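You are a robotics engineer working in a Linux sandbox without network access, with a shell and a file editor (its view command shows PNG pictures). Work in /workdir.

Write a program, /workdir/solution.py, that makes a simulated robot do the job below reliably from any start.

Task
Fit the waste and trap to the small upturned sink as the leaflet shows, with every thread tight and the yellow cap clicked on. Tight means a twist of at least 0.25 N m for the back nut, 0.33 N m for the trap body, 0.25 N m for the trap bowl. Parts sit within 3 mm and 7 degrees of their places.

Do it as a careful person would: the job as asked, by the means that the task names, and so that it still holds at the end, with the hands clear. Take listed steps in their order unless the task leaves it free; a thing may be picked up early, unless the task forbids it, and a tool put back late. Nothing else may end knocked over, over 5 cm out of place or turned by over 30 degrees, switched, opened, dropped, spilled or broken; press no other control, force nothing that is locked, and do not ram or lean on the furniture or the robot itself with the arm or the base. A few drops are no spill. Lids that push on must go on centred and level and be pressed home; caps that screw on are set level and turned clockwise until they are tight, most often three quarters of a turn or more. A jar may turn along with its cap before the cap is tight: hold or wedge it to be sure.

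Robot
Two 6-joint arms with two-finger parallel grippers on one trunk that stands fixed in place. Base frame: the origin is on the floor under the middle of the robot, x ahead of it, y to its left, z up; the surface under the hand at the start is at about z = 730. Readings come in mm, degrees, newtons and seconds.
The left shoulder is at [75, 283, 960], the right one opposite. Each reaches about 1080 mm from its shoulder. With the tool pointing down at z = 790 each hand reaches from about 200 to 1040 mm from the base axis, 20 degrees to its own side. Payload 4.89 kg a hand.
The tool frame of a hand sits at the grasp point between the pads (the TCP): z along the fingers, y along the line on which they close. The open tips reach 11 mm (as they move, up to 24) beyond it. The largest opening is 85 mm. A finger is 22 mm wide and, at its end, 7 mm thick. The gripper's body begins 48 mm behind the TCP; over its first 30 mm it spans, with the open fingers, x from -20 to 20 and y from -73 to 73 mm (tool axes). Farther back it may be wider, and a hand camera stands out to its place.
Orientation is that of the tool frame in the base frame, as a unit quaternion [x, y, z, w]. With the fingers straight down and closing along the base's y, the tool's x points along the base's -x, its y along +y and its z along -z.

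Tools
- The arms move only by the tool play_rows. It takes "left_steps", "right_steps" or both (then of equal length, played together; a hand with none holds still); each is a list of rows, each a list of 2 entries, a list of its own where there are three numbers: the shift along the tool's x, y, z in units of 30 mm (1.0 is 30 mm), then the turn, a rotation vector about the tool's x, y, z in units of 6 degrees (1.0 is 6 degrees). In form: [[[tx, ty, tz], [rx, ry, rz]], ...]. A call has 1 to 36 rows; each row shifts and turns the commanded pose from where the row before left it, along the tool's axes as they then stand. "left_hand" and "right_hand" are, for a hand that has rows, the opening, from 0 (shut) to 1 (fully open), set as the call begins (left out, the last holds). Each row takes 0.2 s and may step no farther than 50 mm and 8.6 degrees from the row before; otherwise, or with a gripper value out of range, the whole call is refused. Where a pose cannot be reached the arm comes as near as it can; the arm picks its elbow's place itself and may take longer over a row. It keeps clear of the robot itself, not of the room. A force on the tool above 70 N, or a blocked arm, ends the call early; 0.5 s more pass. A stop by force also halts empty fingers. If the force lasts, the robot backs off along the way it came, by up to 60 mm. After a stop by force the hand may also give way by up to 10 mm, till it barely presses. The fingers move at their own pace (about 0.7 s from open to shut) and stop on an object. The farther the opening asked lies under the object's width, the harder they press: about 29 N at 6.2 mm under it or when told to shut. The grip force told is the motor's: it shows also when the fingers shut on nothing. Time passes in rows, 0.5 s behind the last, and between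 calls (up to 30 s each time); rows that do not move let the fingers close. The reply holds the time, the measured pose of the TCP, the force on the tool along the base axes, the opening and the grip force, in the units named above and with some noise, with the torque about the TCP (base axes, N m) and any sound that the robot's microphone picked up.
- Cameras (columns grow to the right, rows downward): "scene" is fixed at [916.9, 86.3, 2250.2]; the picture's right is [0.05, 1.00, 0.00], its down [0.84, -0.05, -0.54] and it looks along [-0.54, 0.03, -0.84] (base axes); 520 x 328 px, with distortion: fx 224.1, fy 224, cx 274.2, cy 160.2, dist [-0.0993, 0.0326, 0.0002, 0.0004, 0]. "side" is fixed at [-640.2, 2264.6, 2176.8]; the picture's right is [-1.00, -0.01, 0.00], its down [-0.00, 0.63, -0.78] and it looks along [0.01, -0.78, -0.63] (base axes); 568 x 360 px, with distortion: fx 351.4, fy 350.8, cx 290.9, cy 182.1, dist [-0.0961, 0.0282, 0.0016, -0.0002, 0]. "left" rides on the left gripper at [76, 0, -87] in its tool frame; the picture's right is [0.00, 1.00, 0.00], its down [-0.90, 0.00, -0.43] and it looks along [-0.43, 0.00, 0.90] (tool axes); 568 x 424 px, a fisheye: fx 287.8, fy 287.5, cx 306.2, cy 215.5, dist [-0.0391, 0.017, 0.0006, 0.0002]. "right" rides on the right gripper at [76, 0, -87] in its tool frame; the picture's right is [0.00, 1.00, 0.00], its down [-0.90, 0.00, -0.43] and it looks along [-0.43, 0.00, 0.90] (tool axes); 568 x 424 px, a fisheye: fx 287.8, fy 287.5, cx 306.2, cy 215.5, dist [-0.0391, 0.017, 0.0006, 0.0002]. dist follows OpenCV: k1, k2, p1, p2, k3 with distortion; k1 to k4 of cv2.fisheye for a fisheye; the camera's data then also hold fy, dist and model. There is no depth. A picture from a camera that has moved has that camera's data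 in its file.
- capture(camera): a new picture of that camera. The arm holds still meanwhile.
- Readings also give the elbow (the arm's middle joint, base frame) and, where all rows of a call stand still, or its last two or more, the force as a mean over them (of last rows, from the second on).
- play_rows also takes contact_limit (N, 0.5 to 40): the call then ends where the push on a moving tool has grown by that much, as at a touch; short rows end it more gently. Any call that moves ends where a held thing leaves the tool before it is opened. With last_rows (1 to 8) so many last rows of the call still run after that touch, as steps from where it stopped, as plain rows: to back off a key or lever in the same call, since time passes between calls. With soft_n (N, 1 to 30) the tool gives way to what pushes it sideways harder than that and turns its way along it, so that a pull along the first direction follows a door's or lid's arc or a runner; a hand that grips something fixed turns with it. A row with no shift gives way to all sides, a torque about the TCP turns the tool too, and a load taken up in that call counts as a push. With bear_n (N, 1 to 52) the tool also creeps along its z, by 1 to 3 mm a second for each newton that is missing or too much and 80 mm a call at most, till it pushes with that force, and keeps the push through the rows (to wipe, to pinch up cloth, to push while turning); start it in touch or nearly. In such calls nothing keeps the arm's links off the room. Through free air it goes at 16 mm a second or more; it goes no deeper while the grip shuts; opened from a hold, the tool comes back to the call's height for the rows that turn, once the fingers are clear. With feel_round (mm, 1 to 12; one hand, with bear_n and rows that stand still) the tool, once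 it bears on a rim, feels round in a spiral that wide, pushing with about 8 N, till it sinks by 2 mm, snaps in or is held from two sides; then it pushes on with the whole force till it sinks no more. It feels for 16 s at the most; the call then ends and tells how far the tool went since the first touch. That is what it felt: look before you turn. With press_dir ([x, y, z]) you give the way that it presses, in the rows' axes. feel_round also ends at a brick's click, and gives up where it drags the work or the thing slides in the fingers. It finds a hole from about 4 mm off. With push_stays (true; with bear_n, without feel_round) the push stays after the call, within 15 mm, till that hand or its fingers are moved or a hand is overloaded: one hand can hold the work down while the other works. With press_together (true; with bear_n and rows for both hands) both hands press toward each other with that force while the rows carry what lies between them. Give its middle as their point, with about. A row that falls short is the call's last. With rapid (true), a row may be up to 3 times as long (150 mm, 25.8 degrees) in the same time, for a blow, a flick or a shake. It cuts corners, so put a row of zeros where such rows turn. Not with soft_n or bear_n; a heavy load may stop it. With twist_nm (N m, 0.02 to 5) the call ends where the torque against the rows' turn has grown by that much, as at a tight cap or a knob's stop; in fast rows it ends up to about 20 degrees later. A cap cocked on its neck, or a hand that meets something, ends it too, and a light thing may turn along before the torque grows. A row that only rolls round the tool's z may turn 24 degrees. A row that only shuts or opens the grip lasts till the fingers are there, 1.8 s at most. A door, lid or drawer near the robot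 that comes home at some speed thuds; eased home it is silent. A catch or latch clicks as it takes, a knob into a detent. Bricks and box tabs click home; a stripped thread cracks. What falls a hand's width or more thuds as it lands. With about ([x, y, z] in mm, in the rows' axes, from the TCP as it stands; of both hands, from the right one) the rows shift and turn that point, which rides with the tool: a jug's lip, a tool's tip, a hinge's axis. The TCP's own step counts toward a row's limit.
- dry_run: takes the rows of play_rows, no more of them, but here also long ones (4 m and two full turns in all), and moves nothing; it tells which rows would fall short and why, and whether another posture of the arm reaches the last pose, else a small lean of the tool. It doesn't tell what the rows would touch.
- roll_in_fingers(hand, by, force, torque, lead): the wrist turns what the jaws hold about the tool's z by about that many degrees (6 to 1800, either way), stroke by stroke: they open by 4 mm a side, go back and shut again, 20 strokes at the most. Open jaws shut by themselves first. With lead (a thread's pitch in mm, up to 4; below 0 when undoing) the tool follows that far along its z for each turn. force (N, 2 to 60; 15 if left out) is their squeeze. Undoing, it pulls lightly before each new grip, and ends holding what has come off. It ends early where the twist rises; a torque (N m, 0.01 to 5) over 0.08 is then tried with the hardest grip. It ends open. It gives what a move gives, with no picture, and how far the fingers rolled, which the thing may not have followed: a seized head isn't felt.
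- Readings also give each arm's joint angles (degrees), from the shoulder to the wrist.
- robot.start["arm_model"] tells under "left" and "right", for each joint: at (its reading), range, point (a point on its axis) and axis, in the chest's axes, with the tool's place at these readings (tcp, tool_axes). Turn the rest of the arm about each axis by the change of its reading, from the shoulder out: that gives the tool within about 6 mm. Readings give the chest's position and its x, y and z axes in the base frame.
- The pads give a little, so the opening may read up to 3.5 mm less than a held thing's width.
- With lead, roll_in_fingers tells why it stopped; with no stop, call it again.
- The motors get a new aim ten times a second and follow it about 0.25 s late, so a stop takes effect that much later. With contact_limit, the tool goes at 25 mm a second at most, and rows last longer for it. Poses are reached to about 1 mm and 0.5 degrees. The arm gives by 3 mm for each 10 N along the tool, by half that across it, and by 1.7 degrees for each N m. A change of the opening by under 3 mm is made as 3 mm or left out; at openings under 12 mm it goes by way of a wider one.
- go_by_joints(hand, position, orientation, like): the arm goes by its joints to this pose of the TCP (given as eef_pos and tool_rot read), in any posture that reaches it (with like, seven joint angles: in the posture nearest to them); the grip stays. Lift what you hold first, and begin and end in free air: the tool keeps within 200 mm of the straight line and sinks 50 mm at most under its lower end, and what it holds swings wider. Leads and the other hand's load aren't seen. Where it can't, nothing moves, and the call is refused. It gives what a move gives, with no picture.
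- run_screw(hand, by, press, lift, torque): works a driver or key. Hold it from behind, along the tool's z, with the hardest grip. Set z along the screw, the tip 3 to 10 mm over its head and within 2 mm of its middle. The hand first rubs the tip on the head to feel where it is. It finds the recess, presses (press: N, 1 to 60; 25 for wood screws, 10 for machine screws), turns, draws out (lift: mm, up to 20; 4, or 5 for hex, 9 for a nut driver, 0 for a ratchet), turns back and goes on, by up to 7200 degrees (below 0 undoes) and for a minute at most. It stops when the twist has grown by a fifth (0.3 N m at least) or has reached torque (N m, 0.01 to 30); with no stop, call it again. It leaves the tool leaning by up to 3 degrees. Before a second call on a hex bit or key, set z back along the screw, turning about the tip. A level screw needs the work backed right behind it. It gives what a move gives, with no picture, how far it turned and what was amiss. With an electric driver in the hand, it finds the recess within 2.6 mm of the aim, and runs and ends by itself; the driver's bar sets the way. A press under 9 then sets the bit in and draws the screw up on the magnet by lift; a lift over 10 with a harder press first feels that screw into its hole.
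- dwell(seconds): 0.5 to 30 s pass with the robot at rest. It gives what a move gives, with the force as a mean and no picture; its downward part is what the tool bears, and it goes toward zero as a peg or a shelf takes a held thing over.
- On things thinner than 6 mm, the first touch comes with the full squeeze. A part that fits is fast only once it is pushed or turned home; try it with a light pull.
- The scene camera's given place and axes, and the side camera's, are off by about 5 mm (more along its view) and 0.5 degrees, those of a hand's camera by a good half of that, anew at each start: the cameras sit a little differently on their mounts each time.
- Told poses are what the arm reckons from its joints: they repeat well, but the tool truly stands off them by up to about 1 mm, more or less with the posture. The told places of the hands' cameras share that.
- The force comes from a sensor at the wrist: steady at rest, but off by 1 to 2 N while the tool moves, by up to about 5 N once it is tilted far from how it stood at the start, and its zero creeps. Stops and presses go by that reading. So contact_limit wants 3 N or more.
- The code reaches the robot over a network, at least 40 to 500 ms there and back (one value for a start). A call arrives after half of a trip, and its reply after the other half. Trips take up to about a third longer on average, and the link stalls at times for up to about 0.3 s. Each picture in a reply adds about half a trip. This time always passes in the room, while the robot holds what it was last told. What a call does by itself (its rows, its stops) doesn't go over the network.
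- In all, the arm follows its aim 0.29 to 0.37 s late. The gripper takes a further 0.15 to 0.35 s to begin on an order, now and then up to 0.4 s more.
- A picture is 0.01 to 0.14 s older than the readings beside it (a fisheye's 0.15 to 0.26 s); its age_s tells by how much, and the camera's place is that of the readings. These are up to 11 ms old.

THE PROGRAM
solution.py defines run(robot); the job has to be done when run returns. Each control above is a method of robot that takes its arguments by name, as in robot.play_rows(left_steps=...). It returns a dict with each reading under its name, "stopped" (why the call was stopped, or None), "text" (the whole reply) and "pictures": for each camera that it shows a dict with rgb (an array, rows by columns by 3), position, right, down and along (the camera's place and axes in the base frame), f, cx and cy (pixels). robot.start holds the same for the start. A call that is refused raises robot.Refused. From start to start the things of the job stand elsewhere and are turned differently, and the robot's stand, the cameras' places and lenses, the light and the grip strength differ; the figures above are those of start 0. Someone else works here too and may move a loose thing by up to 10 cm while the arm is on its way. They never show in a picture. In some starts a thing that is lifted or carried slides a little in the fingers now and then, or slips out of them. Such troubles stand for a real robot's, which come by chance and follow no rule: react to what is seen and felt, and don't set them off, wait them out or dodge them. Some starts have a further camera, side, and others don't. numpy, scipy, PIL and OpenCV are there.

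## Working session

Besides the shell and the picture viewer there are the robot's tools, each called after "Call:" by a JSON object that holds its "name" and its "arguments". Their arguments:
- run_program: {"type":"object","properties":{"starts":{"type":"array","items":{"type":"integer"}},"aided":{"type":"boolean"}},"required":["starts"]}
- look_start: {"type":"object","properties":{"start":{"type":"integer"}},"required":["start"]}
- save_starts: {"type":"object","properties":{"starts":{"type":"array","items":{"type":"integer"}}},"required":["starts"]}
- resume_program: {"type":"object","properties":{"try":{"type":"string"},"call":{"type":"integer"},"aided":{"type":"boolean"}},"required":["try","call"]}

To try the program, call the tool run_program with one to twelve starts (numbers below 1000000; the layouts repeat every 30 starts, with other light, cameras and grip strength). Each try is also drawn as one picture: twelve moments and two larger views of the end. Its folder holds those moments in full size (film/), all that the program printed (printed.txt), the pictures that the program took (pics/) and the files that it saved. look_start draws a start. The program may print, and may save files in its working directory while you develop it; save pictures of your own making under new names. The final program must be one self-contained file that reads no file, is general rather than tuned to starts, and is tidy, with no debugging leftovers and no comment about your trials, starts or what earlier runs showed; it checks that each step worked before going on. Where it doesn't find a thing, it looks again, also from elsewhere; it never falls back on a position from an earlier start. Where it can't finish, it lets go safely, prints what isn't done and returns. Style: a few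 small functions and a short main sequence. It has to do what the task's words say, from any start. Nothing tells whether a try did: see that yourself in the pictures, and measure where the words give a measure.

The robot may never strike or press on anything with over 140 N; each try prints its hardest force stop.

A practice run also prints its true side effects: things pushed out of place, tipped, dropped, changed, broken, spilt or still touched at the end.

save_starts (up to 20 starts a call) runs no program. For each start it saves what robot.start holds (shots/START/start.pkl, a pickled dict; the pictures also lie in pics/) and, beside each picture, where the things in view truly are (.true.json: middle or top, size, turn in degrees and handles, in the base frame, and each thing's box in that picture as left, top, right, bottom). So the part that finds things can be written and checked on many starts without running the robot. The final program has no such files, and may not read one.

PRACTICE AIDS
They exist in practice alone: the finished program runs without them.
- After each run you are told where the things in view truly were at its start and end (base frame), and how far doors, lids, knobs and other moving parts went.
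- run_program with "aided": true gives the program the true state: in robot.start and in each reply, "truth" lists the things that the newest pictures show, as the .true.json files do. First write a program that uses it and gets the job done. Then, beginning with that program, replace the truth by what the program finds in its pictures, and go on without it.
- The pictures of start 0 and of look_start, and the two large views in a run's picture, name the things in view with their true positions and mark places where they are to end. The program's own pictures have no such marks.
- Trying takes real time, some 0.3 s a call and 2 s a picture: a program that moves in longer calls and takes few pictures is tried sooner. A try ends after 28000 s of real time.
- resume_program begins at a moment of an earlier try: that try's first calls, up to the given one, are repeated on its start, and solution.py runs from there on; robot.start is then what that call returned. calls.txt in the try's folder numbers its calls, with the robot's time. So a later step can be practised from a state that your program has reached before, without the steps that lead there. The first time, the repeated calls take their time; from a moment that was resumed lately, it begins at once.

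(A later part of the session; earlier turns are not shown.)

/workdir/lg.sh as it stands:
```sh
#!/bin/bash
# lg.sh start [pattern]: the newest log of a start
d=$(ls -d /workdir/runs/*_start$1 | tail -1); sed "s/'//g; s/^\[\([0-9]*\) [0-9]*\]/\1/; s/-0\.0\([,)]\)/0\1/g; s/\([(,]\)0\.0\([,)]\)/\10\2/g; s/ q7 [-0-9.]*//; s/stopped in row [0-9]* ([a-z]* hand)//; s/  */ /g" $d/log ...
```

Call:
{"name": "resume_program", "arguments": {"try": "runs/040_start1", "call": 265, "aided": true}}

```text
start 1: the program ran to its end; ended at 820 s after 68 calls; force stops 0; side effects: none; picture: runs/043_start1/film.png
truly, at the start (base frame, mm): rubber washer middle [520.0, 220.0, 751.0], turned -90.0 degrees; overflow collar middle [631.0, 220.0, 751.0], turned 0.0 degrees; rubber washer middle [520.0, 305.0, 751.0], turned -90.0 degrees; tail seal middle [765.0, 231.0, 745.0], turned 100.0 degrees; dip tube middle [753.0, -237.0, 775.0], turned -111.0 degrees; trap seal middle [720.0, -150.0, 751.0], turned -90.0 degrees; back nut middle [563.0, 396.0, 737.0], turned 13.0 degrees; trap body middle [475.0, -263.0, 766.0], turned -90.0 degrees; trap bowl middle [644.0, -234.0, 764.0], turned 175.0 degrees; blanking cap middle [570.0, -283.0, 749.0], turned 148.0 degrees; small upturned sink middle [620.0, 35.0, 811.0], turned -90.0 degrees; wooden parts board middle [620.0, 35.0, 742.0], turned -90.0 degrees
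truly, at the end (base frame, mm): rubber washer middle [620.0, 37.0, 820.0], turned -75.0 degrees; overflow collar middle [620.0, 21.0, 834.0], turned -91.0 degrees; rubber washer middle [621.0, 37.0, 847.0], turned -109.0 degrees; tail seal middle [621.0, 37.0, 880.0], turned 104.0 degrees; dip tube middle [753.0, -237.0, 775.0], turned -111.0 degrees; trap seal middle [720.0, -150.0, 751.0], turned -90.0 degrees; back nut middle [621.0, 37.0, 857.0], turned 74.0 degrees; trap body middle [480.0, -264.0, 767.0], turned -87.0 degrees; trap bowl middle [644.0, -234.0, 764.0], turned 175.0 degrees; blanking cap middle [570.0, -283.0, 749.0], turned 148.0 degrees
Not fitted: trap body, dip tube, trap seal, trap bowl, yellow cap (the right arm fell short).
```

```bash
cd /workdir && ./lg.sh 1 . 130 | grep -v "bear_n\|contact_limit" | head -50
```

```text
273 examine trap body v3 0.61 (-144.2,-300.3,-112.7) t90 y-71 err(1.0,-0.4,1.2) tt90 ty-90 
273 plan seat_goals none
273 plan table_goals open 58 room 7.5 tilt 45 yaw 2 -> (-110,-260,-109) tilt 45 yaw -0 room 7.5
278 hold w 44.6 (1.9,7.2,49.7) (-0.18,-0.68,-0.71)
279 {} 4 (-194.2,-296.7,-73.1) F (3.1,-1.4,-1.6) Tz 0.08 w 41.0 : the held 
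279 !! TROUBLE in pick_up : the held thing left the tool; the commanded pose is now the measured one
279 letting go (-194.2,-296.7,-142.0) t90 y-71 err(-53.0,4.2,-28.2) tt90 ty-90 w 41.0
287 examine trap body v7 0.25 NONE 
293 survey trap body v8 0.63 (-140.7,-300.8,-111.7) t90 y-70 err(0.4,0,2.1) tt90 ty-90
299 examine trap body v13 0.61 (-141.0,-301.1,-112.3) t91 y-70 err(0.2,-0.2,1.5) tt90 ty-90 
299 plan seat_goals none
299 plan table_goals open 58 room 7.5 tilt 46 yaw 2 -> (-110,-260,-109) tilt 45 yaw -0 room 7.5
304 hold w 44.6 (1.9,7.2,49.7) (-0.18,-0.68,-0.71)
305 {} 4 (-191.5,-297.0,-73.4) F (3.9,-1.4,-2.0) Tz 0.09 w 38.5 : the held 
305 !! TROUBLE in pick_up : the held thing left the tool; the commanded pose is now the measured one
305 letting go (-191.5,-297.0,-142.0) t91 y-70 err(-51.3,4.9,-28.2) tt90 ty-87 w 38.5
313 examine trap body v17 0.23 NONE 
319 survey trap body v18 0.61 (-139.2,-301.4,-112.2) t91 y-67 err(0.9,0.5,1.6) tt90 ty-87
325 examine trap body v23 0.61 (-139.5,-301.8,-112.7) t90 y-68 err(0.6,0.1,1.1) tt90 ty-87 
325 plan seat_goals none
325 plan table_goals open 58 room 7.5 tilt 46 yaw 4 -> (-110,-260,-109) tilt 45 yaw -0 room 7.5
330 !! TROUBLE in take_hold the fingers missed the trap body
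332 SHORT right from q (8,47,0,158,250,98,0) at q (9,32,0,159,237,98,1) (430,-263,836) goal (431,-264,816) rot (-0,0,0) qgoal [ 8.
 97.66001044 0.47826199] 2 time_s: 817.6 chest axes: [[1.0, -0.0001, -0.0001], [0.0001, 1.0, 0.0], [0.0001, 0.0, 1.0]]
332 !! TROUBLE in let_go the right arm fell short
333 END robot time 820.4
```

```bash
cd /workdir && wc src/*.py && cat src/a_*.py src/b_*.py
```

```text
   87   291  2145 src/a_pose.py
  171  1341  9687 src/b_shape.py
  264  1941 15026 src/c_view.py
  119   703  6137 src/d_arm.py
  151  1033  7541 src/e_bench.py
  144   997  7597 src/f_find.py
  122   880  6139 src/g_hold.py
  254  1285 10257 src/h_work.py
 1312  8471 64529 total
"""Fit the waste and the bottle trap to the upturned sink, in the order of the leaflet.

Lengths are in mm and angles in degrees. A pose is a 4 x 4 matrix in the base frame.
"""
import math
from dataclasses import dataclass, replace
from functools import lru_cache
from itertools import product

import cv2
import numpy as np
from numpy.linalg import inv, norm
from scipy.spatial.transform import Rotation

X, Y, Z = np.eye(3)
DOWN = np.diag([-1.0, 1.0, -1.0, 1.0])


class Trouble(Exception):
    """A step did not go as meant and has to be looked at afresh."""


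# ---------------------------------------------------------------- poses

def shift(vector):
    pose = np.eye(4)
    pose[:3, 3] = vector
    return pose


def turn(axis, angle, about=np.zeros(3)):
    pose = np.eye(4)
    pose[:3, :3] = cv2.Rodrigues(np.radians(angle) * np.asarray(axis, float))[0]
    pose[:3, 3] = about - pose[:3, :3] @ about
    return pose


def moved(pose, points):
    return points @ pose[:3, :3].T + pose[:3, 3]


def unit(vectors):
    return vectors / (norm(vectors, axis=-1, keepdims=True) + 1e-12)


def cross(a, b):
    return a[..., [1, 2, 0]] * b[..., [2, 0, 1]] - a[..., [2, 0, 1]] * b[..., [1, 2, 0]]


def rotation_vector(pose):
    return Rotation.from_matrix(pose[:3, :3]).as_rotvec(degrees=True)


def angle_between(a, b):
    return math.degrees(math.atan2(norm(cross(a, b)), a @ b))


def aligning(a, b, about=np.zeros(3)):
    """The shortest turn that takes the direction a to b."""
    axis = cross(a, b)
    return turn(unit(axis) if norm(axis) > 1e-9 else X, angle_between(a, b), about)


def heading(pose):
    """The turn about the vertical that is left once the pose is stood upright."""
    level = aligning(pose[:3, 2], Z) @ pose
    return math.degrees(math.atan2(level[1, 0], level[0, 0]))


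def wrapped(angle):
    return (angle + 180) % 360 - 180


def hand_down(point, yaw):
    return shift(point) @ turn(Z, yaw) @ DOWN


def raised(pose, rise):
    return shift(Z * rise) @ pose


def tilt_of(pose):
    return angle_between(pose[:3, 2], Z)


def ranked(entries):
    return sorted(entries, key=lambda entry: -entry[0])


# ---------------------------------------------------------------- shapes

def pipe(bottom, top, outer, inner=0.0, x=0.0, y=0.0):
    """An upright pipe; a pipe is its two ends and its two radii."""
    return [x, y, bottom, x, y, top, outer, inner]


def branch(start, end, z, outer, inner=0.0):
    return [start, 0, z, end, 0, z, outer, inner]


class Shape:
    """A union of pipes in its own frame. Those of the filling take up room but show no edges."""

    def __init__(self, *pipes, filling=(), spacing=3.0):
        self.drawn = len(pipes)
        pipes = np.array([*pipes, *filling], float)
        self.base, self.outer, self.inner = pipes[:, :3], pipes[:, 6], pipes[:, 7]
        self.length = norm(pipes[:, 3:6] - self.base, axis=1)
        self.axis = unit(pipes[:, 3:6] - self.base)
        self.spacing = spacing
        rims, skin, core = [], [], []
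        for k, length, outer, inner in zip(range(self.drawn), self.length, self.outer, self.inner):
            rims += [self.circle(k, at, radius, spacing) for at in (0, length) for radius in (outer, inner) if radius]
            skin += [self.circle(k, at, outer, 5)[0] for at in np.linspace(0, length, 2 + int(length / 5))]
            middle = max((outer + inner) / 2, outer - 5)
            count = 1 + int(length / 12)
            core += [self.circle(k, (at + 0.5) * length / count, middle, 4 * spacing)[0] for at in range(count)]
        self.rims, self.tangents = (np.vstack(column) for column in zip(*rims))
        self.skin, self.core = np.vstack(skin), np.vstack(core)
        self.radius = norm(self.skin, axis=1).max()
        ends, reach = pipes[:, :6].reshape(-1, 2, 3), (self.outer[:, None] * (1 - abs(self.axis)))[:, None]
        self.box = (ends - reach).min((0, 1)), (ends + reach).max((0, 1))

    def circle(self, k, at, radius, spacing):
        angles = np.linspace(0, 2 * np.pi, 4 * max(2, round(radius * 1.6 / spacing)), endpoint=False)[:, None]
        spokes = np.cos(angles) * Y + np.sin(angles) * cross(self.axis[k], Y)
        return self.base[k] + at * self.axis[k] + radius * spokes, cross(self.axis[k], spokes)

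    def distance(self, points):
        """How far each point lies outside the material."""
        offsets = points[:, None] - self.base
        along = (offsets * self.axis).sum(-1)
        radial = np.sqrt(np.maximum((offsets ** 2).sum(-1) - along ** 2, 0))
        across = np.maximum(radial - self.outer, np.where(self.inner > 0, self.inner - radial, -np.inf))
        beyond = np.maximum(-along, along - self.length)
        outside = np.hypot(np.maximum(across, 0), np.maximum(beyond, 0))
        return (outside + np.minimum(np.maximum(across, beyond), 0)).min(1)

    def hides(self, points, eye, skin=0.3):
        """Whether material lies between each point and the eye."""
        rays = eye - points
        along = points @ self.axis.T - (self.base * self.axis).sum(1)
        rate = rays @ self.axis.T + 1e-9
        ends = (skin - along) / rate, (self.length - skin - along) / rate
        enter, leave = np.maximum(np.minimum(*ends), 0), np.minimum(np.maximum(*ends), 1)
        a = (rays ** 2).sum(1)[:, None] - rate ** 2 + 1e-6
        b = (points * rays).sum(1)[:, None] - rays @ self.base.T - along * rate
        c = ((points[:, None] - self.base) ** 2).sum(-1) - along ** 2
        first, nearest, last = (c + t * (2 * b + t * a) for t in (enter, np.clip(-b / a, enter, leave), leave))
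        in_wall = (self.inner == 0) | (np.maximum(first, last) > (self.inner + skin) ** 2)
        return ((enter < leave) & (nearest < (self.outer - skin) ** 2) & in_wall).any(1)

    def outline(self, eye):
        """Points on the edges that an eye sees, and the edges' directions."""
        points, tangents = [self.rims], [self.tangents]
        for base, axis, length, outer in zip(self.base[:self.drawn], self.axis, self.length, self.outer):
            toward = eye - base - (eye - base) @ axis * axis
            cosine = outer / norm(toward)
            if cosine < 1:
                count = max(1, round(length / self.spacing))
                line = base + np.outer((np.arange(count) + 0.5) * length / count, axis) + outer * cosine * unit(toward)
                side = outer * math.sqrt(1 - cosine ** 2) * unit(cross(axis, toward))
                points += [line + side, line - side]
                tangents.append(np.tile(axis, (2 * count, 1)))
        points, tangents = np.vstack(points), np.vstack(tangents)
        seen = ~self.hides(points, eye)
        return points[seen], tangents[seen]


@dataclass(eq=False)
class Part:
    """A thing on the bench. Its origin is the middle of its axis; a branch that matters points along x."""
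    name: str
    shape: Shape
    colour: tuple = (0, 0, 0)  # logarithms: brightness, red over green, blue over green
    rests: tuple = (0,)  # the tilts in which it can lie
    reversible: bool = False
    seat: float = 0  # its height, when fitted, over the top of the sink's tail
    entry: float = 0  # how far over its seat it is set down
    tips: float = 0  # how far up its axis the fingertips go
    shut: float = 0  # the opening that holds it
    rubber: bool = False
    soft: bool = False  # whether the grip squashes it
    lead: float = 0  # how far it is set down short of its turn, since a thread will take it round
    torque: float = 0  # the twist that its thread is given, N m
    press: float = 0  # the opening with which the fingertips press it home
    pose: np.ndarray = None
    turned: float = 0  # how far it has been screwed on
    fast: bool = False  # whether it has been felt to be tight, or heard to click

    @property
    def round(self):
        return not self.shape.base[:, 0].any()

    def across(self, z):
        """Its outer diameter near a height on its axis."""
        radii = norm(self.shape.skin[:, :2], axis=1)
        return 2 * radii[(abs(self.shape.skin[:, 2] - z) < 7.5) & (radii < self.shape.outer[0] + 0.1)].max()


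def kit():
    """The parts in the leaflet's order."""
    washer = Part("lower washer", Shape(pipe(-2.5, 2.5, 28.8, 20.2)), (-1.65, 0, 0), reversible=True,
                  seat=-62.5, entry=2.5, tips=-4.5, shut=54, rubber=True, press=43)
    body = Shape(pipe(-33, 19.3, 27.6, 20.6), pipe(18.5, 33.7, 22.6, 19.6), branch(21, 62.8, 1, 16, 12.8),
                 branch(-22, -57, -4, 7.75), pipe(-4, 31, 7.75, 4.3, x=-57), pipe(10, 19, 10.5, x=-57),
                 filling=[pipe(-20, 20, 22, 19), pipe(-22, -14, 22, 12)])
    return [
        washer,
        Part("overflow collar", Shape(pipe(-11, 11, 26.8, 20.6), branch(22, 57.8, 0, 8.9, 6)), (-0.75, -0.02, 0.03),
             (0, 90), True, seat=-48.6, tips=-5, shut=46, lead=2, press=43),
        replace(washer, name="upper washer", seat=-35, entry=0),
        Part("back nut", Shape(pipe(-7, 7, 27.8, 20.6)), (-1.1, -0.45, -0.3), (0, 90), True,
             seat=-25.3, entry=7.5, tips=-3, shut=45, torque=0.42),
        Part("tail seal", Shape(pipe(3, 5.5, 19.6, 11.5), pipe(-5.5, 3.5, 14.3, 11.5), spacing=2), (-1.1, 1.05, -0.2),
             (0, 35, 180), seat=-2.5, entry=4, tips=-1.5, shut=22, rubber=True, soft=True, press=28),
        Part("trap body", body, (0.05, 0, 0), (0, 90, 180), seat=21, entry=7.5, tips=3, shut=40, lead=14, torque=0.5),
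        Part("dip tube", Shape(pipe(-35, 35, 13.6, 11.8)), (-0.7, 0.04, -0.04), (0, 90), True,
             seat=43, tips=17, shut=15, press=20),
        Part("trap seal", Shape(pipe(-2.5, 2.5, 28.9, 23.5)), (-0.75, -0.48, 0.55), reversible=True,
             seat=42, entry=38.5, shut=24, rubber=True, soft=True, press=49),
        Part("trap bowl", Shape(pipe(-24, 23.5, 27.6, 23), filling=[pipe(20, 24, 24.5)]), (0.1, 0, 0), (0, 90, 180),
             seat=69, entry=6, tips=1.5, shut=42, torque=0.42),
        Part("yellow cap", Shape(pipe(-9, 8.8, 10.7, 8), filling=[pipe(6, 9.3, 9)], spacing=1.5), (-0.7, 0.27, -1.3),
             (0, 90, 180), seat=48, entry=1, tips=-3, shut=10)]


def fingertip(width):
    """How far the fingertips reach beyond the TCP at an opening."""
    return math.sqrt(57.1 ** 2 - (width / 2 - 4.9) ** 2) - 32.7


def hand_blocks(width):
    """The gripper as blocks, each given by its eight corners in the tool frame; the last three are out of sight."""
    half, tip = width / 2, fingertip(width)
    finger = [(11, (half, half + 7, tip), (half, half + 7, tip - 38)),
              (8, (half + 7, half + 13, tip - 6), (half + 7, half + 13, tip - 38)),
              (19.5, (half, half + 31, tip - 40), (half - 2, half + 31, tip - 55)),
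              (14, (half + 17, half + 31, tip - 50), (52, 70, -88)),
              (19.5, (half - 2, half + 12, tip - 48), (6, 22, -80))]
    blocks = [[[x, side * y, z] for *ys, z in ends for y in ys for x in (-reach, reach)]
              for reach, *ends in finger for side in (-1, 1)]
    for xs, reach, zs in (((-20, 20), 42, (-48, -100)), ((-38, 38), 38, (-97, -200)),
                          ((-55, -30), 16, (-82, -122)), ((62, 98), 15, (-80, -115))):
        blocks.append([[x, y, z] for z in zs for y in (-reach, reach) for x in xs])
    return np.array(blocks, float)


@lru_cache(None)
def hand_points(width):
    """Points all through the gripper, the closer together the nearer its tips."""
    points = []
    for corners in hand_blocks(width).reshape(-1, 2, 2, 2, 3):
        spacing = 5.5 - min(corners[..., 2].max(), 0) / 4.5
        sides = (norm(np.diff(corners, axis=k), axis=-1).max() for k in range(3))
        shares = (np.linspace([1, 0], [0, 1], 1 + math.ceil(side / spacing)) for side in sides)
        points.append(np.einsum("ai,bj,ck,ijkx->abcx", *shares, corners).reshape(-1, 3))
    return np.vstack(points)
```

```bash
cd /workdir && cat src/c_*.py src/d_*.py
```

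```text
# ---------------------------------------------------------------- pictures

def sample(image, pixels):
    """The image's values at an array of (column, row) places."""
    if not pixels.size:
        return np.zeros(pixels.shape[:-1] + image.shape[2:])
    flat = pixels.reshape(len(pixels), -1, 2).astype(np.float32)
    values = cv2.remap(image, flat, None, cv2.INTER_LINEAR, borderMode=cv2.BORDER_REPLICATE)
    return values.reshape(pixels.shape[:-1] + image.shape[2:])


class View:
    """A picture of a hand's camera, with the pixels that the gripper leaves free."""

    def __init__(self, picture, hand, width, mount):
        self.lens, self.hand = picture, hand
        self.told = shift(picture["position"])
        self.told[:3, :3] = np.transpose([picture["right"], picture["down"], picture["along"]])
        self.remount(mount)
        rgb = picture["rgb"].astype(np.float32)
        rows, columns = np.indices(rgb.shape[:2])
        free = (np.hypot(columns - picture["cx"], rows - picture["cy"]) < 1.01 * picture["f"]).astype(np.uint8)
        free[[0, -1]] = free[:, [0, -1]] = 0
        for block in hand_blocks(width)[:-3]:
            edges = (block[:, None, None] + block[:, None] * np.array([0, 1, 2])[:, None]) / np.array([1, 2, 3])[:, None]
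            pixels = self.project(moved(hand, edges.reshape(-1, 3)))
            cv2.fillConvexPoly(free, cv2.convexHull(pixels.astype(np.int32)), 0)
        self.free = cv2.erode(free, np.ones((7, 7), np.uint8)).astype(np.float32)
        self.image = cv2.GaussianBlur(rgb, (0, 0), 0.7) / white_of(rgb[self.free > 0])
        slope = norm(self.image[:, 2:] - self.image[:, :-2], axis=2)
        self.grain = np.percentile(slope[self.free[:, 1:-1] > 0], 35) + 0.004
        logs = np.log(cv2.GaussianBlur(self.image, (0, 0), 0.8) + 0.03)
        self.colours = np.dstack([logs.mean(2), logs[..., 0] - logs[..., 1], logs[..., 2] - logs[..., 1]])
        self.strokes, self.likes = self.stroke_map(), {}

    def stroke_map(self):
        """Thin edges as cosine and sine of twice their normal's angle, then the free pixels and the edges' strength."""
        across, down = (cv2.Sobel(self.image, -1, k, 1 - k) / 4 for k in (1, 0))
        doubled = np.dstack([(across ** 2 - down ** 2).sum(2), 2 * (across * down).sum(2)])
        doubled = cv2.GaussianBlur(doubled, (0, 0), 0.8)
        slope = np.sqrt(norm(doubled, axis=2))
        rise = np.maximum(slope - cv2.GaussianBlur(slope, (0, 0), 2.5) - 0.2 * self.grain, 0) ** 2
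        strength = (rise / (rise + (0.6 * self.grain) ** 2) * self.free)[..., None]
        return cv2.GaussianBlur(np.dstack([unit(doubled) * strength, self.free, strength]).astype(np.float32), (0, 0), 1.7)

    def remount(self, mount):
        self.camera = self.told @ mount
        self.eye = self.camera[:3, 3]

    def project(self, points):
        x, y, z = (self.camera[:3, :3].T @ (points.reshape(-1, 3) - self.eye).T).astype(np.float32)
        lens, aside = self.lens, np.sqrt(x * x + y * y) + 1e-6
        angle = np.arctan2(aside, z)
        scale = angle * np.polyval(np.float32([*lens["dist"][::-1], 1]), np.minimum(angle, 1.3) ** 2) / aside
        pixels = np.stack([x * scale * lens["f"] + lens["cx"], y * scale * lens["fy"] + lens["cy"]], -1)
        return pixels.reshape(*points.shape[:-1], 2)

    def shows(self, points, pixels, others, skin=1.0):
        seen = sample(self.free, pixels) > 0.9
        for other in others:
            back = inv(other.pose)
            seen &= ~other.shape.hides(moved(back, points), moved(back, self.eye), skin)
        return seen

    def likeness(self, part):
        """How much each pixel looks like the part's colour, from 0 to 1."""
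        if part.colour not in self.likes:
            tint = norm(part.colour[1:])
            off = abs(self.colours - np.float32(part.colour))
            off[..., 0] = np.maximum(off[..., 0] - (0.6 if tint > 0.2 else 0.3), 0)
            self.likes[part.colour] = np.exp(-0.5 * off ** 2 @ np.float32([0.2, 0.15 + 0.12 * tint, 0.17 + 0.12 * tint]) ** -2)
        return self.likes[part.colour]

    def outline(self, shape, pose, others=()):
        """The shape's edges that show in this picture: points, pixels and normals in the picture."""
        points, tangents = shape.outline(moved(inv(pose), self.eye))
        points, tangents = moved(pose, points), tangents @ pose[:3, :3].T
        pixels = self.project(points)
        seen = np.flatnonzero(self.shows(points, pixels, others))
        cell = 0.85 * shape.spacing * self.lens["f"] / norm(pose[:3, 3] - self.eye)
        seen = seen[np.unique(pixels[seen] // cell @ (1, 4096), return_index=True)[1]]
        normals = unit(self.project(points + tangents / 2) - pixels)[:, ::-1] * (1, -1)
        return points[seen], pixels[seen], normals[seen]

    def edges(self, pixels, normals, reach):
        """For each pixel, how far along its normal the likeliest edge lies, and how clear it is (0 to 1)."""
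        steps = np.arange(-reach - 4, reach + 4.1, 0.5)
        line = pixels[:, None] + steps[:, None] * normals[:, None]
        along = normals[:, None, ::-1] * (1, -1)
        profile = sum(sample(self.image, line + side * along) for side in (-1.7, 0, 1.7)) / 3
        slope = norm(profile[:, 4:] - profile[:, :-4], axis=2)
        before, ridge, after = slope[:, 5:-7], slope[:, 6:-6], slope[:, 7:-5]
        rise = np.maximum(ridge - np.minimum(slope[:, :-12], slope[:, 12:]), 0) ** 2
        clear = rise / (rise + (2 * self.grain) ** 2) * ((ridge >= before) & (ridge > after))
        best = np.arange(len(pixels)), np.argmax(clear * rise ** 0.15 * np.exp(-2 * (steps[8:-8] / reach) ** 2), axis=1)
        fine = (after - before)[best] / np.maximum((2 * ridge - before - after)[best], 1e-6) / 4
        return steps[8:-8][best[1]] + np.clip(fine, -0.25, 0.25), clear[best]

    def measure(self, shape, pose, reach, others=()):
        """Edge points, how each one's pixel moves with it, its miss in pixels, and its weight."""
        points, pixels, normals = self.outline(shape, pose, others)
        miss, clear = self.edges(pixels, normals, reach)
        pull = ((self.project(points[:, None] + np.eye(3) / 10) - pixels[:, None]) * normals[:, None]).sum(-1) * 10
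        return points, pull, miss, clear / (1 + (3 * miss / reach) ** 2)


def white_of(colours):
    """The colour of the grey surfaces, which are the brighter of the least tinted pixels."""
    colours = colours[::7]
    tint = (colours.max(1) - colours.min(1)) / (colours.max(1) + 1)
    plain = colours[(tint < 0.33) & (colours[:, 1] > 0.5 * np.percentile(colours[:, 1], 90))]
    return np.median(plain if len(plain) > 100 else colours, axis=0) + 1


def fit(shape, pose, views, slack=(10, 10, 10, 20, 20, 20), reaches=(8, 6, 4, 3, 2, 2), others=(), frame=DOWN):
    """Move a shape until its edges lie on those of the pictures; slack is how far it may be off in the frame's axes."""
    axes = np.kron(np.eye(2), frame[:3, :3])
    change, stiffness = np.zeros(6), axes / np.square(slack) @ axes.T
    for reach in reaches:
        points, pull, miss, weight = map(np.concatenate, zip(*(view.measure(shape, pose, reach, others) for view in views)))
        jacobian = np.hstack([pull, np.radians(cross(points - pose[:3, 3], pull))])
        weighted = jacobian.T * weight / reach ** 2
        step = np.linalg.solve(weighted @ jacobian + stiffness, weighted @ miss - stiffness @ change)
        change += step
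        pose = shift(step[:3]) @ turn(step[3:], 1, pose[:3, 3]) @ pose
    return pose


def calibrate(shape, pose, views):
    """The camera's true seat on its mount, and the shape's pose, from several views of an upright shape."""
    mount, change = np.eye(4), np.zeros(9)
    stiffness = np.diag(1 / np.square([30, 30, 30, 3, 3, 3, 0.3, 0.3, 0.3]))
    for reach in (14, 10, 8, 6, 4, 3, 2, 2, 2):
        matrix, vector = stiffness.copy(), -stiffness @ change
        for view in views:
            points, pull, miss, weight = view.measure(shape, pose, reach)
            axes = view.camera[:3, :3]
            jacobian = np.hstack([pull, -pull @ axes, -np.radians(cross(points - view.eye, pull)) @ axes])
            weighted = jacobian.T * weight / reach ** 2
            matrix, vector = matrix + weighted @ jacobian, vector + weighted @ miss
        step = np.linalg.solve(matrix, vector)
        change += step
        pose, mount = shift(step[:3]) @ pose, mount @ shift(step[3:6]) @ turn(step[6:], 1)
        for view in views:
            view.remount(mount)
    return mount, pose


# ---------------------------------------------------------------- finding

STEP = 3.0


def grade(part, pose, views, others=()):
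    """How well a pose explains the pictures, from 0 to 1: by edges in all directions, and by colour."""
    core, likes, shown, due = moved(pose, part.shape.core), [], 0, 12
    for view in views:
        _, pixels, normals = view.outline(part.shape, pose, others)
        miss, clear = view.edges(pixels, normals, 3)
        shown += math.sqrt(abs(np.linalg.det(normals.T * (clear / (1 + miss ** 2)) @ normals)))
        due += math.sqrt(abs(np.linalg.det(normals.T @ normals)))
        pixels = view.project(core)
        likes += list(sample(view.likeness(part), pixels)[view.shows(core, pixels, others)])
    likes = sorted(likes)[len(likes) // 4:]
    return shown / due * math.sqrt(sum(likes) / (len(likes) + 2))


def resting_turns(part):
    """Poses over the origin in which the part rests on the plane z = 0."""
    for tilt in part.rests:
        spins = (0,) if part.round or tilt % 180 == 0 else (-90, 90)
        full = 180 if part.reversible and part.round else 360
        yaws = (0,) if part.round and tilt % 180 == 0 else range(0, full, 12 if part.shape.radius > 30 else 30)
        for yaw, spin in product(yaws, spins):
            pose = turn(Z, yaw) @ turn(Y, tilt) @ turn(Z, spin)
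            yield shift(-Z * moved(pose, part.shape.skin)[:, 2].min()) @ pose


def lattice(low, high, step=STEP):
    xs, ys = np.meshgrid(*(np.arange(a, b + step / 2, step) for a, b in zip(low[:2], high[:2])), indexing="ij")
    return np.dstack([xs, ys, 0 * xs])


def likely_spots(part, views, places, others, count):
    """The places of a lattice round which most curved edges of the part's colour show."""
    points = (places + Z * min(part.shape.length[0] / 2, 25)).reshape(-1, 3)
    size = 2 * round(min(part.shape.radius + 4, 42) / STEP) + 1
    disc = cv2.getStructuringElement(cv2.MORPH_ELLIPSE, (size, size)).astype(float)
    total, seen = 0, 0.3 * disc.sum()
    for view in views:
        pixels = view.project(points)
        like = view.likeness(part)
        strokes = view.strokes * cv2.dilate(cv2.blur(like, (3, 3)), np.ones((7, 7)))[..., None]
        shown = view.shows(points, pixels, others, skin=-4)
        layers = np.c_[sample(strokes, pixels), sample(like, pixels), shown] * shown[:, None]
        sums = cv2.filter2D(layers.reshape(*places.shape[:2], -1), -1, disc, borderType=cv2.BORDER_CONSTANT)
        curved = sums[..., 3] - norm(sums[..., :2], axis=2)
        total = total + (curved + 0.02 * sums[..., 4]) * np.sqrt(abs(sums[..., 4]) / disc.sum())
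        seen = seen + sums[..., 5]
    heat = cv2.GaussianBlur(total / seen, (0, 0), size / 6)
    spots, floor = [], 0.2 * heat.max()
    while len(spots) < count and heat.max() > floor:
        spots.append(places[np.unravel_index(heat.argmax(), heat.shape)])
        heat[norm((places - spots[-1])[..., :2], axis=2) < 36] = 0
    return spots


def best_shift(part, pose, shifts, views, others):
    """The shift of a pose that lays its outline best on the pictures' edges: its score and the pose."""
    edges, likes, seen = 0, 0, 20
    for view in views:
        points, _, normals = (values[::2] for values in view.outline(part.shape, pose, others))
        strokes = sample(view.strokes, view.project(points + shifts[:, None]))
        edges = edges + strokes[..., 0] @ (normals ** 2 @ (1, -1)) + strokes[..., 1] @ (2 * normals.prod(1))
        core = moved(pose, part.shape.core[::1 + len(part.shape.core) // 16])
        likes = likes + sample(view.likeness(part), view.project(core + shifts[:, None])).mean(1) * strokes[..., 2].sum(1)
        seen = seen + strokes[..., 2].sum(1)
    scores = edges / seen * np.sqrt(likes / seen)
    return scores.max(), shift(shifts[scores.argmax()]) @ pose


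def settle(part, pose, views, level, others, leans):
    """Fit a pose and the best of its leaning neighbours; the graded poses that are possible."""
    shifts = np.array(list(product(range(-9, 10, 3), range(-9, 10, 3), range(-9, 13, 3))), float)
    tipped = [turn(turn(Z, yaw + lean)[:3, 0], lean, pose[:3, 3]) @ pose for lean in leans for yaw in range(0, 360, 45)]
    starts = [start for _, start in ranked(best_shift(part, one, shifts, views, others) for one in tipped)[:3]]
    fitted = [fit(part.shape, start, views, others=others) for start in [pose] + starts]
    return [(grade(part, one, views, others), one) for one in fitted if plausible(part, one, level, others)]


def search(part, views, spots, level, others):
    """Graded poses of the part near the spots, the best first: tried lying flat, then leaning, then turned over."""
    flat = []
    for spot in spots:
        shifts = lattice([-27] * 2, [27] * 2).reshape(-1, 3)
        shifts[:, 2] = level(spot + shifts) - spot[2]
        rough = ranked(best_shift(part, shift(spot) @ rest, shifts, views, others) for rest in resting_turns(part))
        kinds = [round(pose[2, 2], 1) for _, pose in rough]
        flat += [(grade(part, fit(part.shape, pose, views, others=others), views, others), pose)
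                 for k, (_, pose) in enumerate(rough) if k < 4 or kinds[k] not in kinds[:k]]
    flat = ranked(flat)[:10]
    found = [entry for score, pose in flat if score > 0.3 * flat[0][0]
             for entry in settle(part, pose, views, level, others, (16, 30))]
    for change in (turn(X, 180), turn(Z, 180), np.eye(4)) if found else ():
        found += settle(part, ranked(found)[0][1] @ change, views, level, others, (9,))
    return ranked(found)


def polish(part, pose, views, others):
    """Fit again from close by, since an edge can be taken for its neighbour."""
    starts = [shift(step) @ pose for step in np.r_[np.eye(3), -np.eye(3)] * 2.5]
    fitted = [pose] + [fit(part.shape, start, views, reaches=(3, 3, 2, 2), others=others) for start in starts]
    return ranked((grade(part, one, views, others), one) for one in fitted)[0]


def plausible(part, pose, level, others):
    """Whether the part would neither float nor sink into something."""
    skin = moved(pose, part.shape.skin)
    gap = (skin[:, 2] - level(skin)).min()
    nearest = min(other.shape.distance(moved(inv(other.pose), np.r_[skin, moved(pose, part.shape.core)])).min() for other in others)
    taken = any(other.shape is part.shape and norm((other.pose - pose)[:3, 3]) < 10 for other in others)
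    return not taken and gap > -10 and min(gap, nearest + 8) < 14 and nearest > -3.2


# ---------------------------------------------------------------- arms

def line(start, goal, stride=45.0, roll_near=0):
    """Poses along the straight line, a row apart, with the roll about the fingers taken nearest to a given one."""
    change = inv(start) @ goal
    lean, way = rotation_vector(aligning(Z, change[:3, 2])), (goal - start)[:3, 3]
    roll = roll_near + wrapped(heading(change) - roll_near)
    count = max(1, math.ceil(max(norm(way) / stride, (norm(lean) + abs(roll)) / 8.2)))
    return [shift(way * k / count) @ start @ turn(lean, k / count) @ turn(Z, roll * k / count) for k in range(1, count + 1)]


class Arm:
    """One arm: its readings, its kinematics and its moves."""

    def __init__(self, robot, side):
        self.robot, self.side = robot, side
        self.outward = 1 if side == "left" else -1
        self.model = {key: np.array(value) for key, value in robot.start["arm_model"][side].items()}
        self.chest = shift(robot.start["chest position"])
        self.wrist_sense = round(self.model["axis"][6] @ self.model["tool_axes"][2])
        self.mount, self.bias = np.eye(4), np.zeros(3)
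        self.load, self.heard = None, ""
        self.read(robot.start)
        self.aim = self.pose

    def read(self, reply):
        self.pose = shift(reply[self.side + "_eef_pos"] - self.bias)
        self.pose[:3, :3] = Rotation.from_quat(reply[self.side + "_tool_rot"]).as_matrix()
        self.force, self.torque = np.array(reply[self.side + "_ft_force"]), np.array(reply[self.side + "_ft_torque"])
        self.width = reply[self.side + "_grip_width"]
        self.joints = np.array(reply[self.side + "_joint angles"])
        self.heard += "".join(row for row in reply["text"].splitlines() if "heard" in row)

    def chain(self, joints):
        """The tool's pose, and a point on each joint with its axis, at these joint angles."""
        link, points, axes = self.chest, [], []
        for point, axis, change in zip(self.model["point"], self.model["axis"], joints - self.model["at"]):
            points.append(moved(link, point))
            axes.append(link[:3, :3] @ axis)
            link = link @ turn(axis, change, point)
        tool = shift(self.model["tcp"])
        tool[:3, :3] = self.model["tool_axes"].T
        return link @ tool, np.array(points), np.array(axes)

    def solve(self, goal, margin=1.0):
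        """The joint angles that reach a pose with a margin to the arm's limits, or None."""
        joints = self.model["at"].copy()
        for _ in range(40):
            tool, points, axes = self.chain(joints)
            spin = np.radians(rotation_vector(goal @ inv(tool)))
            error = np.r_[(goal[:3, 3] - tool[:3, 3]) / 300, spin]
            if norm(error) < 2e-3:
                joints[6] = wrapped(joints[6])
                low, high = self.model["range"][:6].T
                inside = np.all((joints[:6] >= np.minimum(low + 4, 0)) & (joints[:6] <= np.maximum(high - 4, 0)))
                off_shoulder = norm((points[6] - points[0])[:2]) > 222 + 10 * margin
                bent = joints[3] > 16 + 16 * margin
                return joints if inside and off_shoulder and bent and abs(joints[6]) < 174 - 6 * margin else None
            jacobian = np.hstack([cross(axes, tool[:3, 3] - points) / 300, axes]).T
            step = np.degrees(np.linalg.solve(jacobian.T @ jacobian + 1e-3 * np.eye(7), jacobian.T @ error))
            step[:6] /= max(1, abs(step[:6]).max() / 20)
            joints += step
        return None

    def winding(self, joints):
        """How far the wrist can still turn clockwise."""
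        return 168 - self.wrist_sense * joints[6]

    def follow(self, poses, opening=None, **options):
        """Go through poses, a row each, and tell whether a limit that was asked for ended the move."""
        for first in range(0, len(poses), 36):
            ends = poses[first:first + 36]
            steps = [inv(before) @ after for before, after in zip([self.aim] + ends, ends)]
            call = {self.side + "_steps": np.round([[step[:3, 3] / 30, rotation_vector(step) / 6] for step in steps], 5).tolist()}
            if opening is not None and first == 0:
                call[self.side + "_hand"] = float(np.clip(opening / 85, 0, 1))
            reply = self.robot.play_rows(**call, **options)
            self.read(reply)
            stopped = reply["stopped"]
            self.aim = self.pose if stopped or "bear_n" in options else ends[-1]
            if stopped and "asked" not in stopped and "feel_round" not in options and (self.load or "left the" not in stopped):
                raise Trouble(stopped)
            if stopped:
                return True
        return False

    def stay(self, opening=None, rows=1, **options):
        return self.follow([self.aim] * rows, opening, **options)

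    def reach(self, poses, opening=None):
        """Follow poses through free air and come to rest at the last."""
        self.follow(poses + poses[-1:], opening)
        self.aim = self.pose
        if norm((self.pose - poses[-1])[:3, 3]) > 8 or norm(rotation_vector(inv(self.pose) @ poses[-1])) > 6:
            raise Trouble("the %s arm fell short" % self.side)

    def wrench(self):
        """Force and torque at rest, as the mean of a few readings."""
        readings = []
        for _ in range(3):
            self.stay()
            readings.append([self.force, self.torque])
        return np.mean(readings, 0)

    def touch(self, goal, force=4):
        """Go gently toward a pose and tell whether something was met."""
        return self.follow(line(self.aim, goal, 5), contact_limit=force)

    def twist(self, angle, **options):
        """Roll clockwise about the fingers, and tell whether a limit ended it."""
        count = math.ceil(abs(angle) / 18)
        return self.follow([self.aim @ turn(Z, angle * k / count) for k in range(1, count + 1)], **options)

    def look(self):
        picture = dict(self.robot.capture(camera=self.side)["pictures"][self.side])
        picture["position"] = picture["position"] - self.bias
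        return View(picture, self.pose, self.width, self.mount)
```

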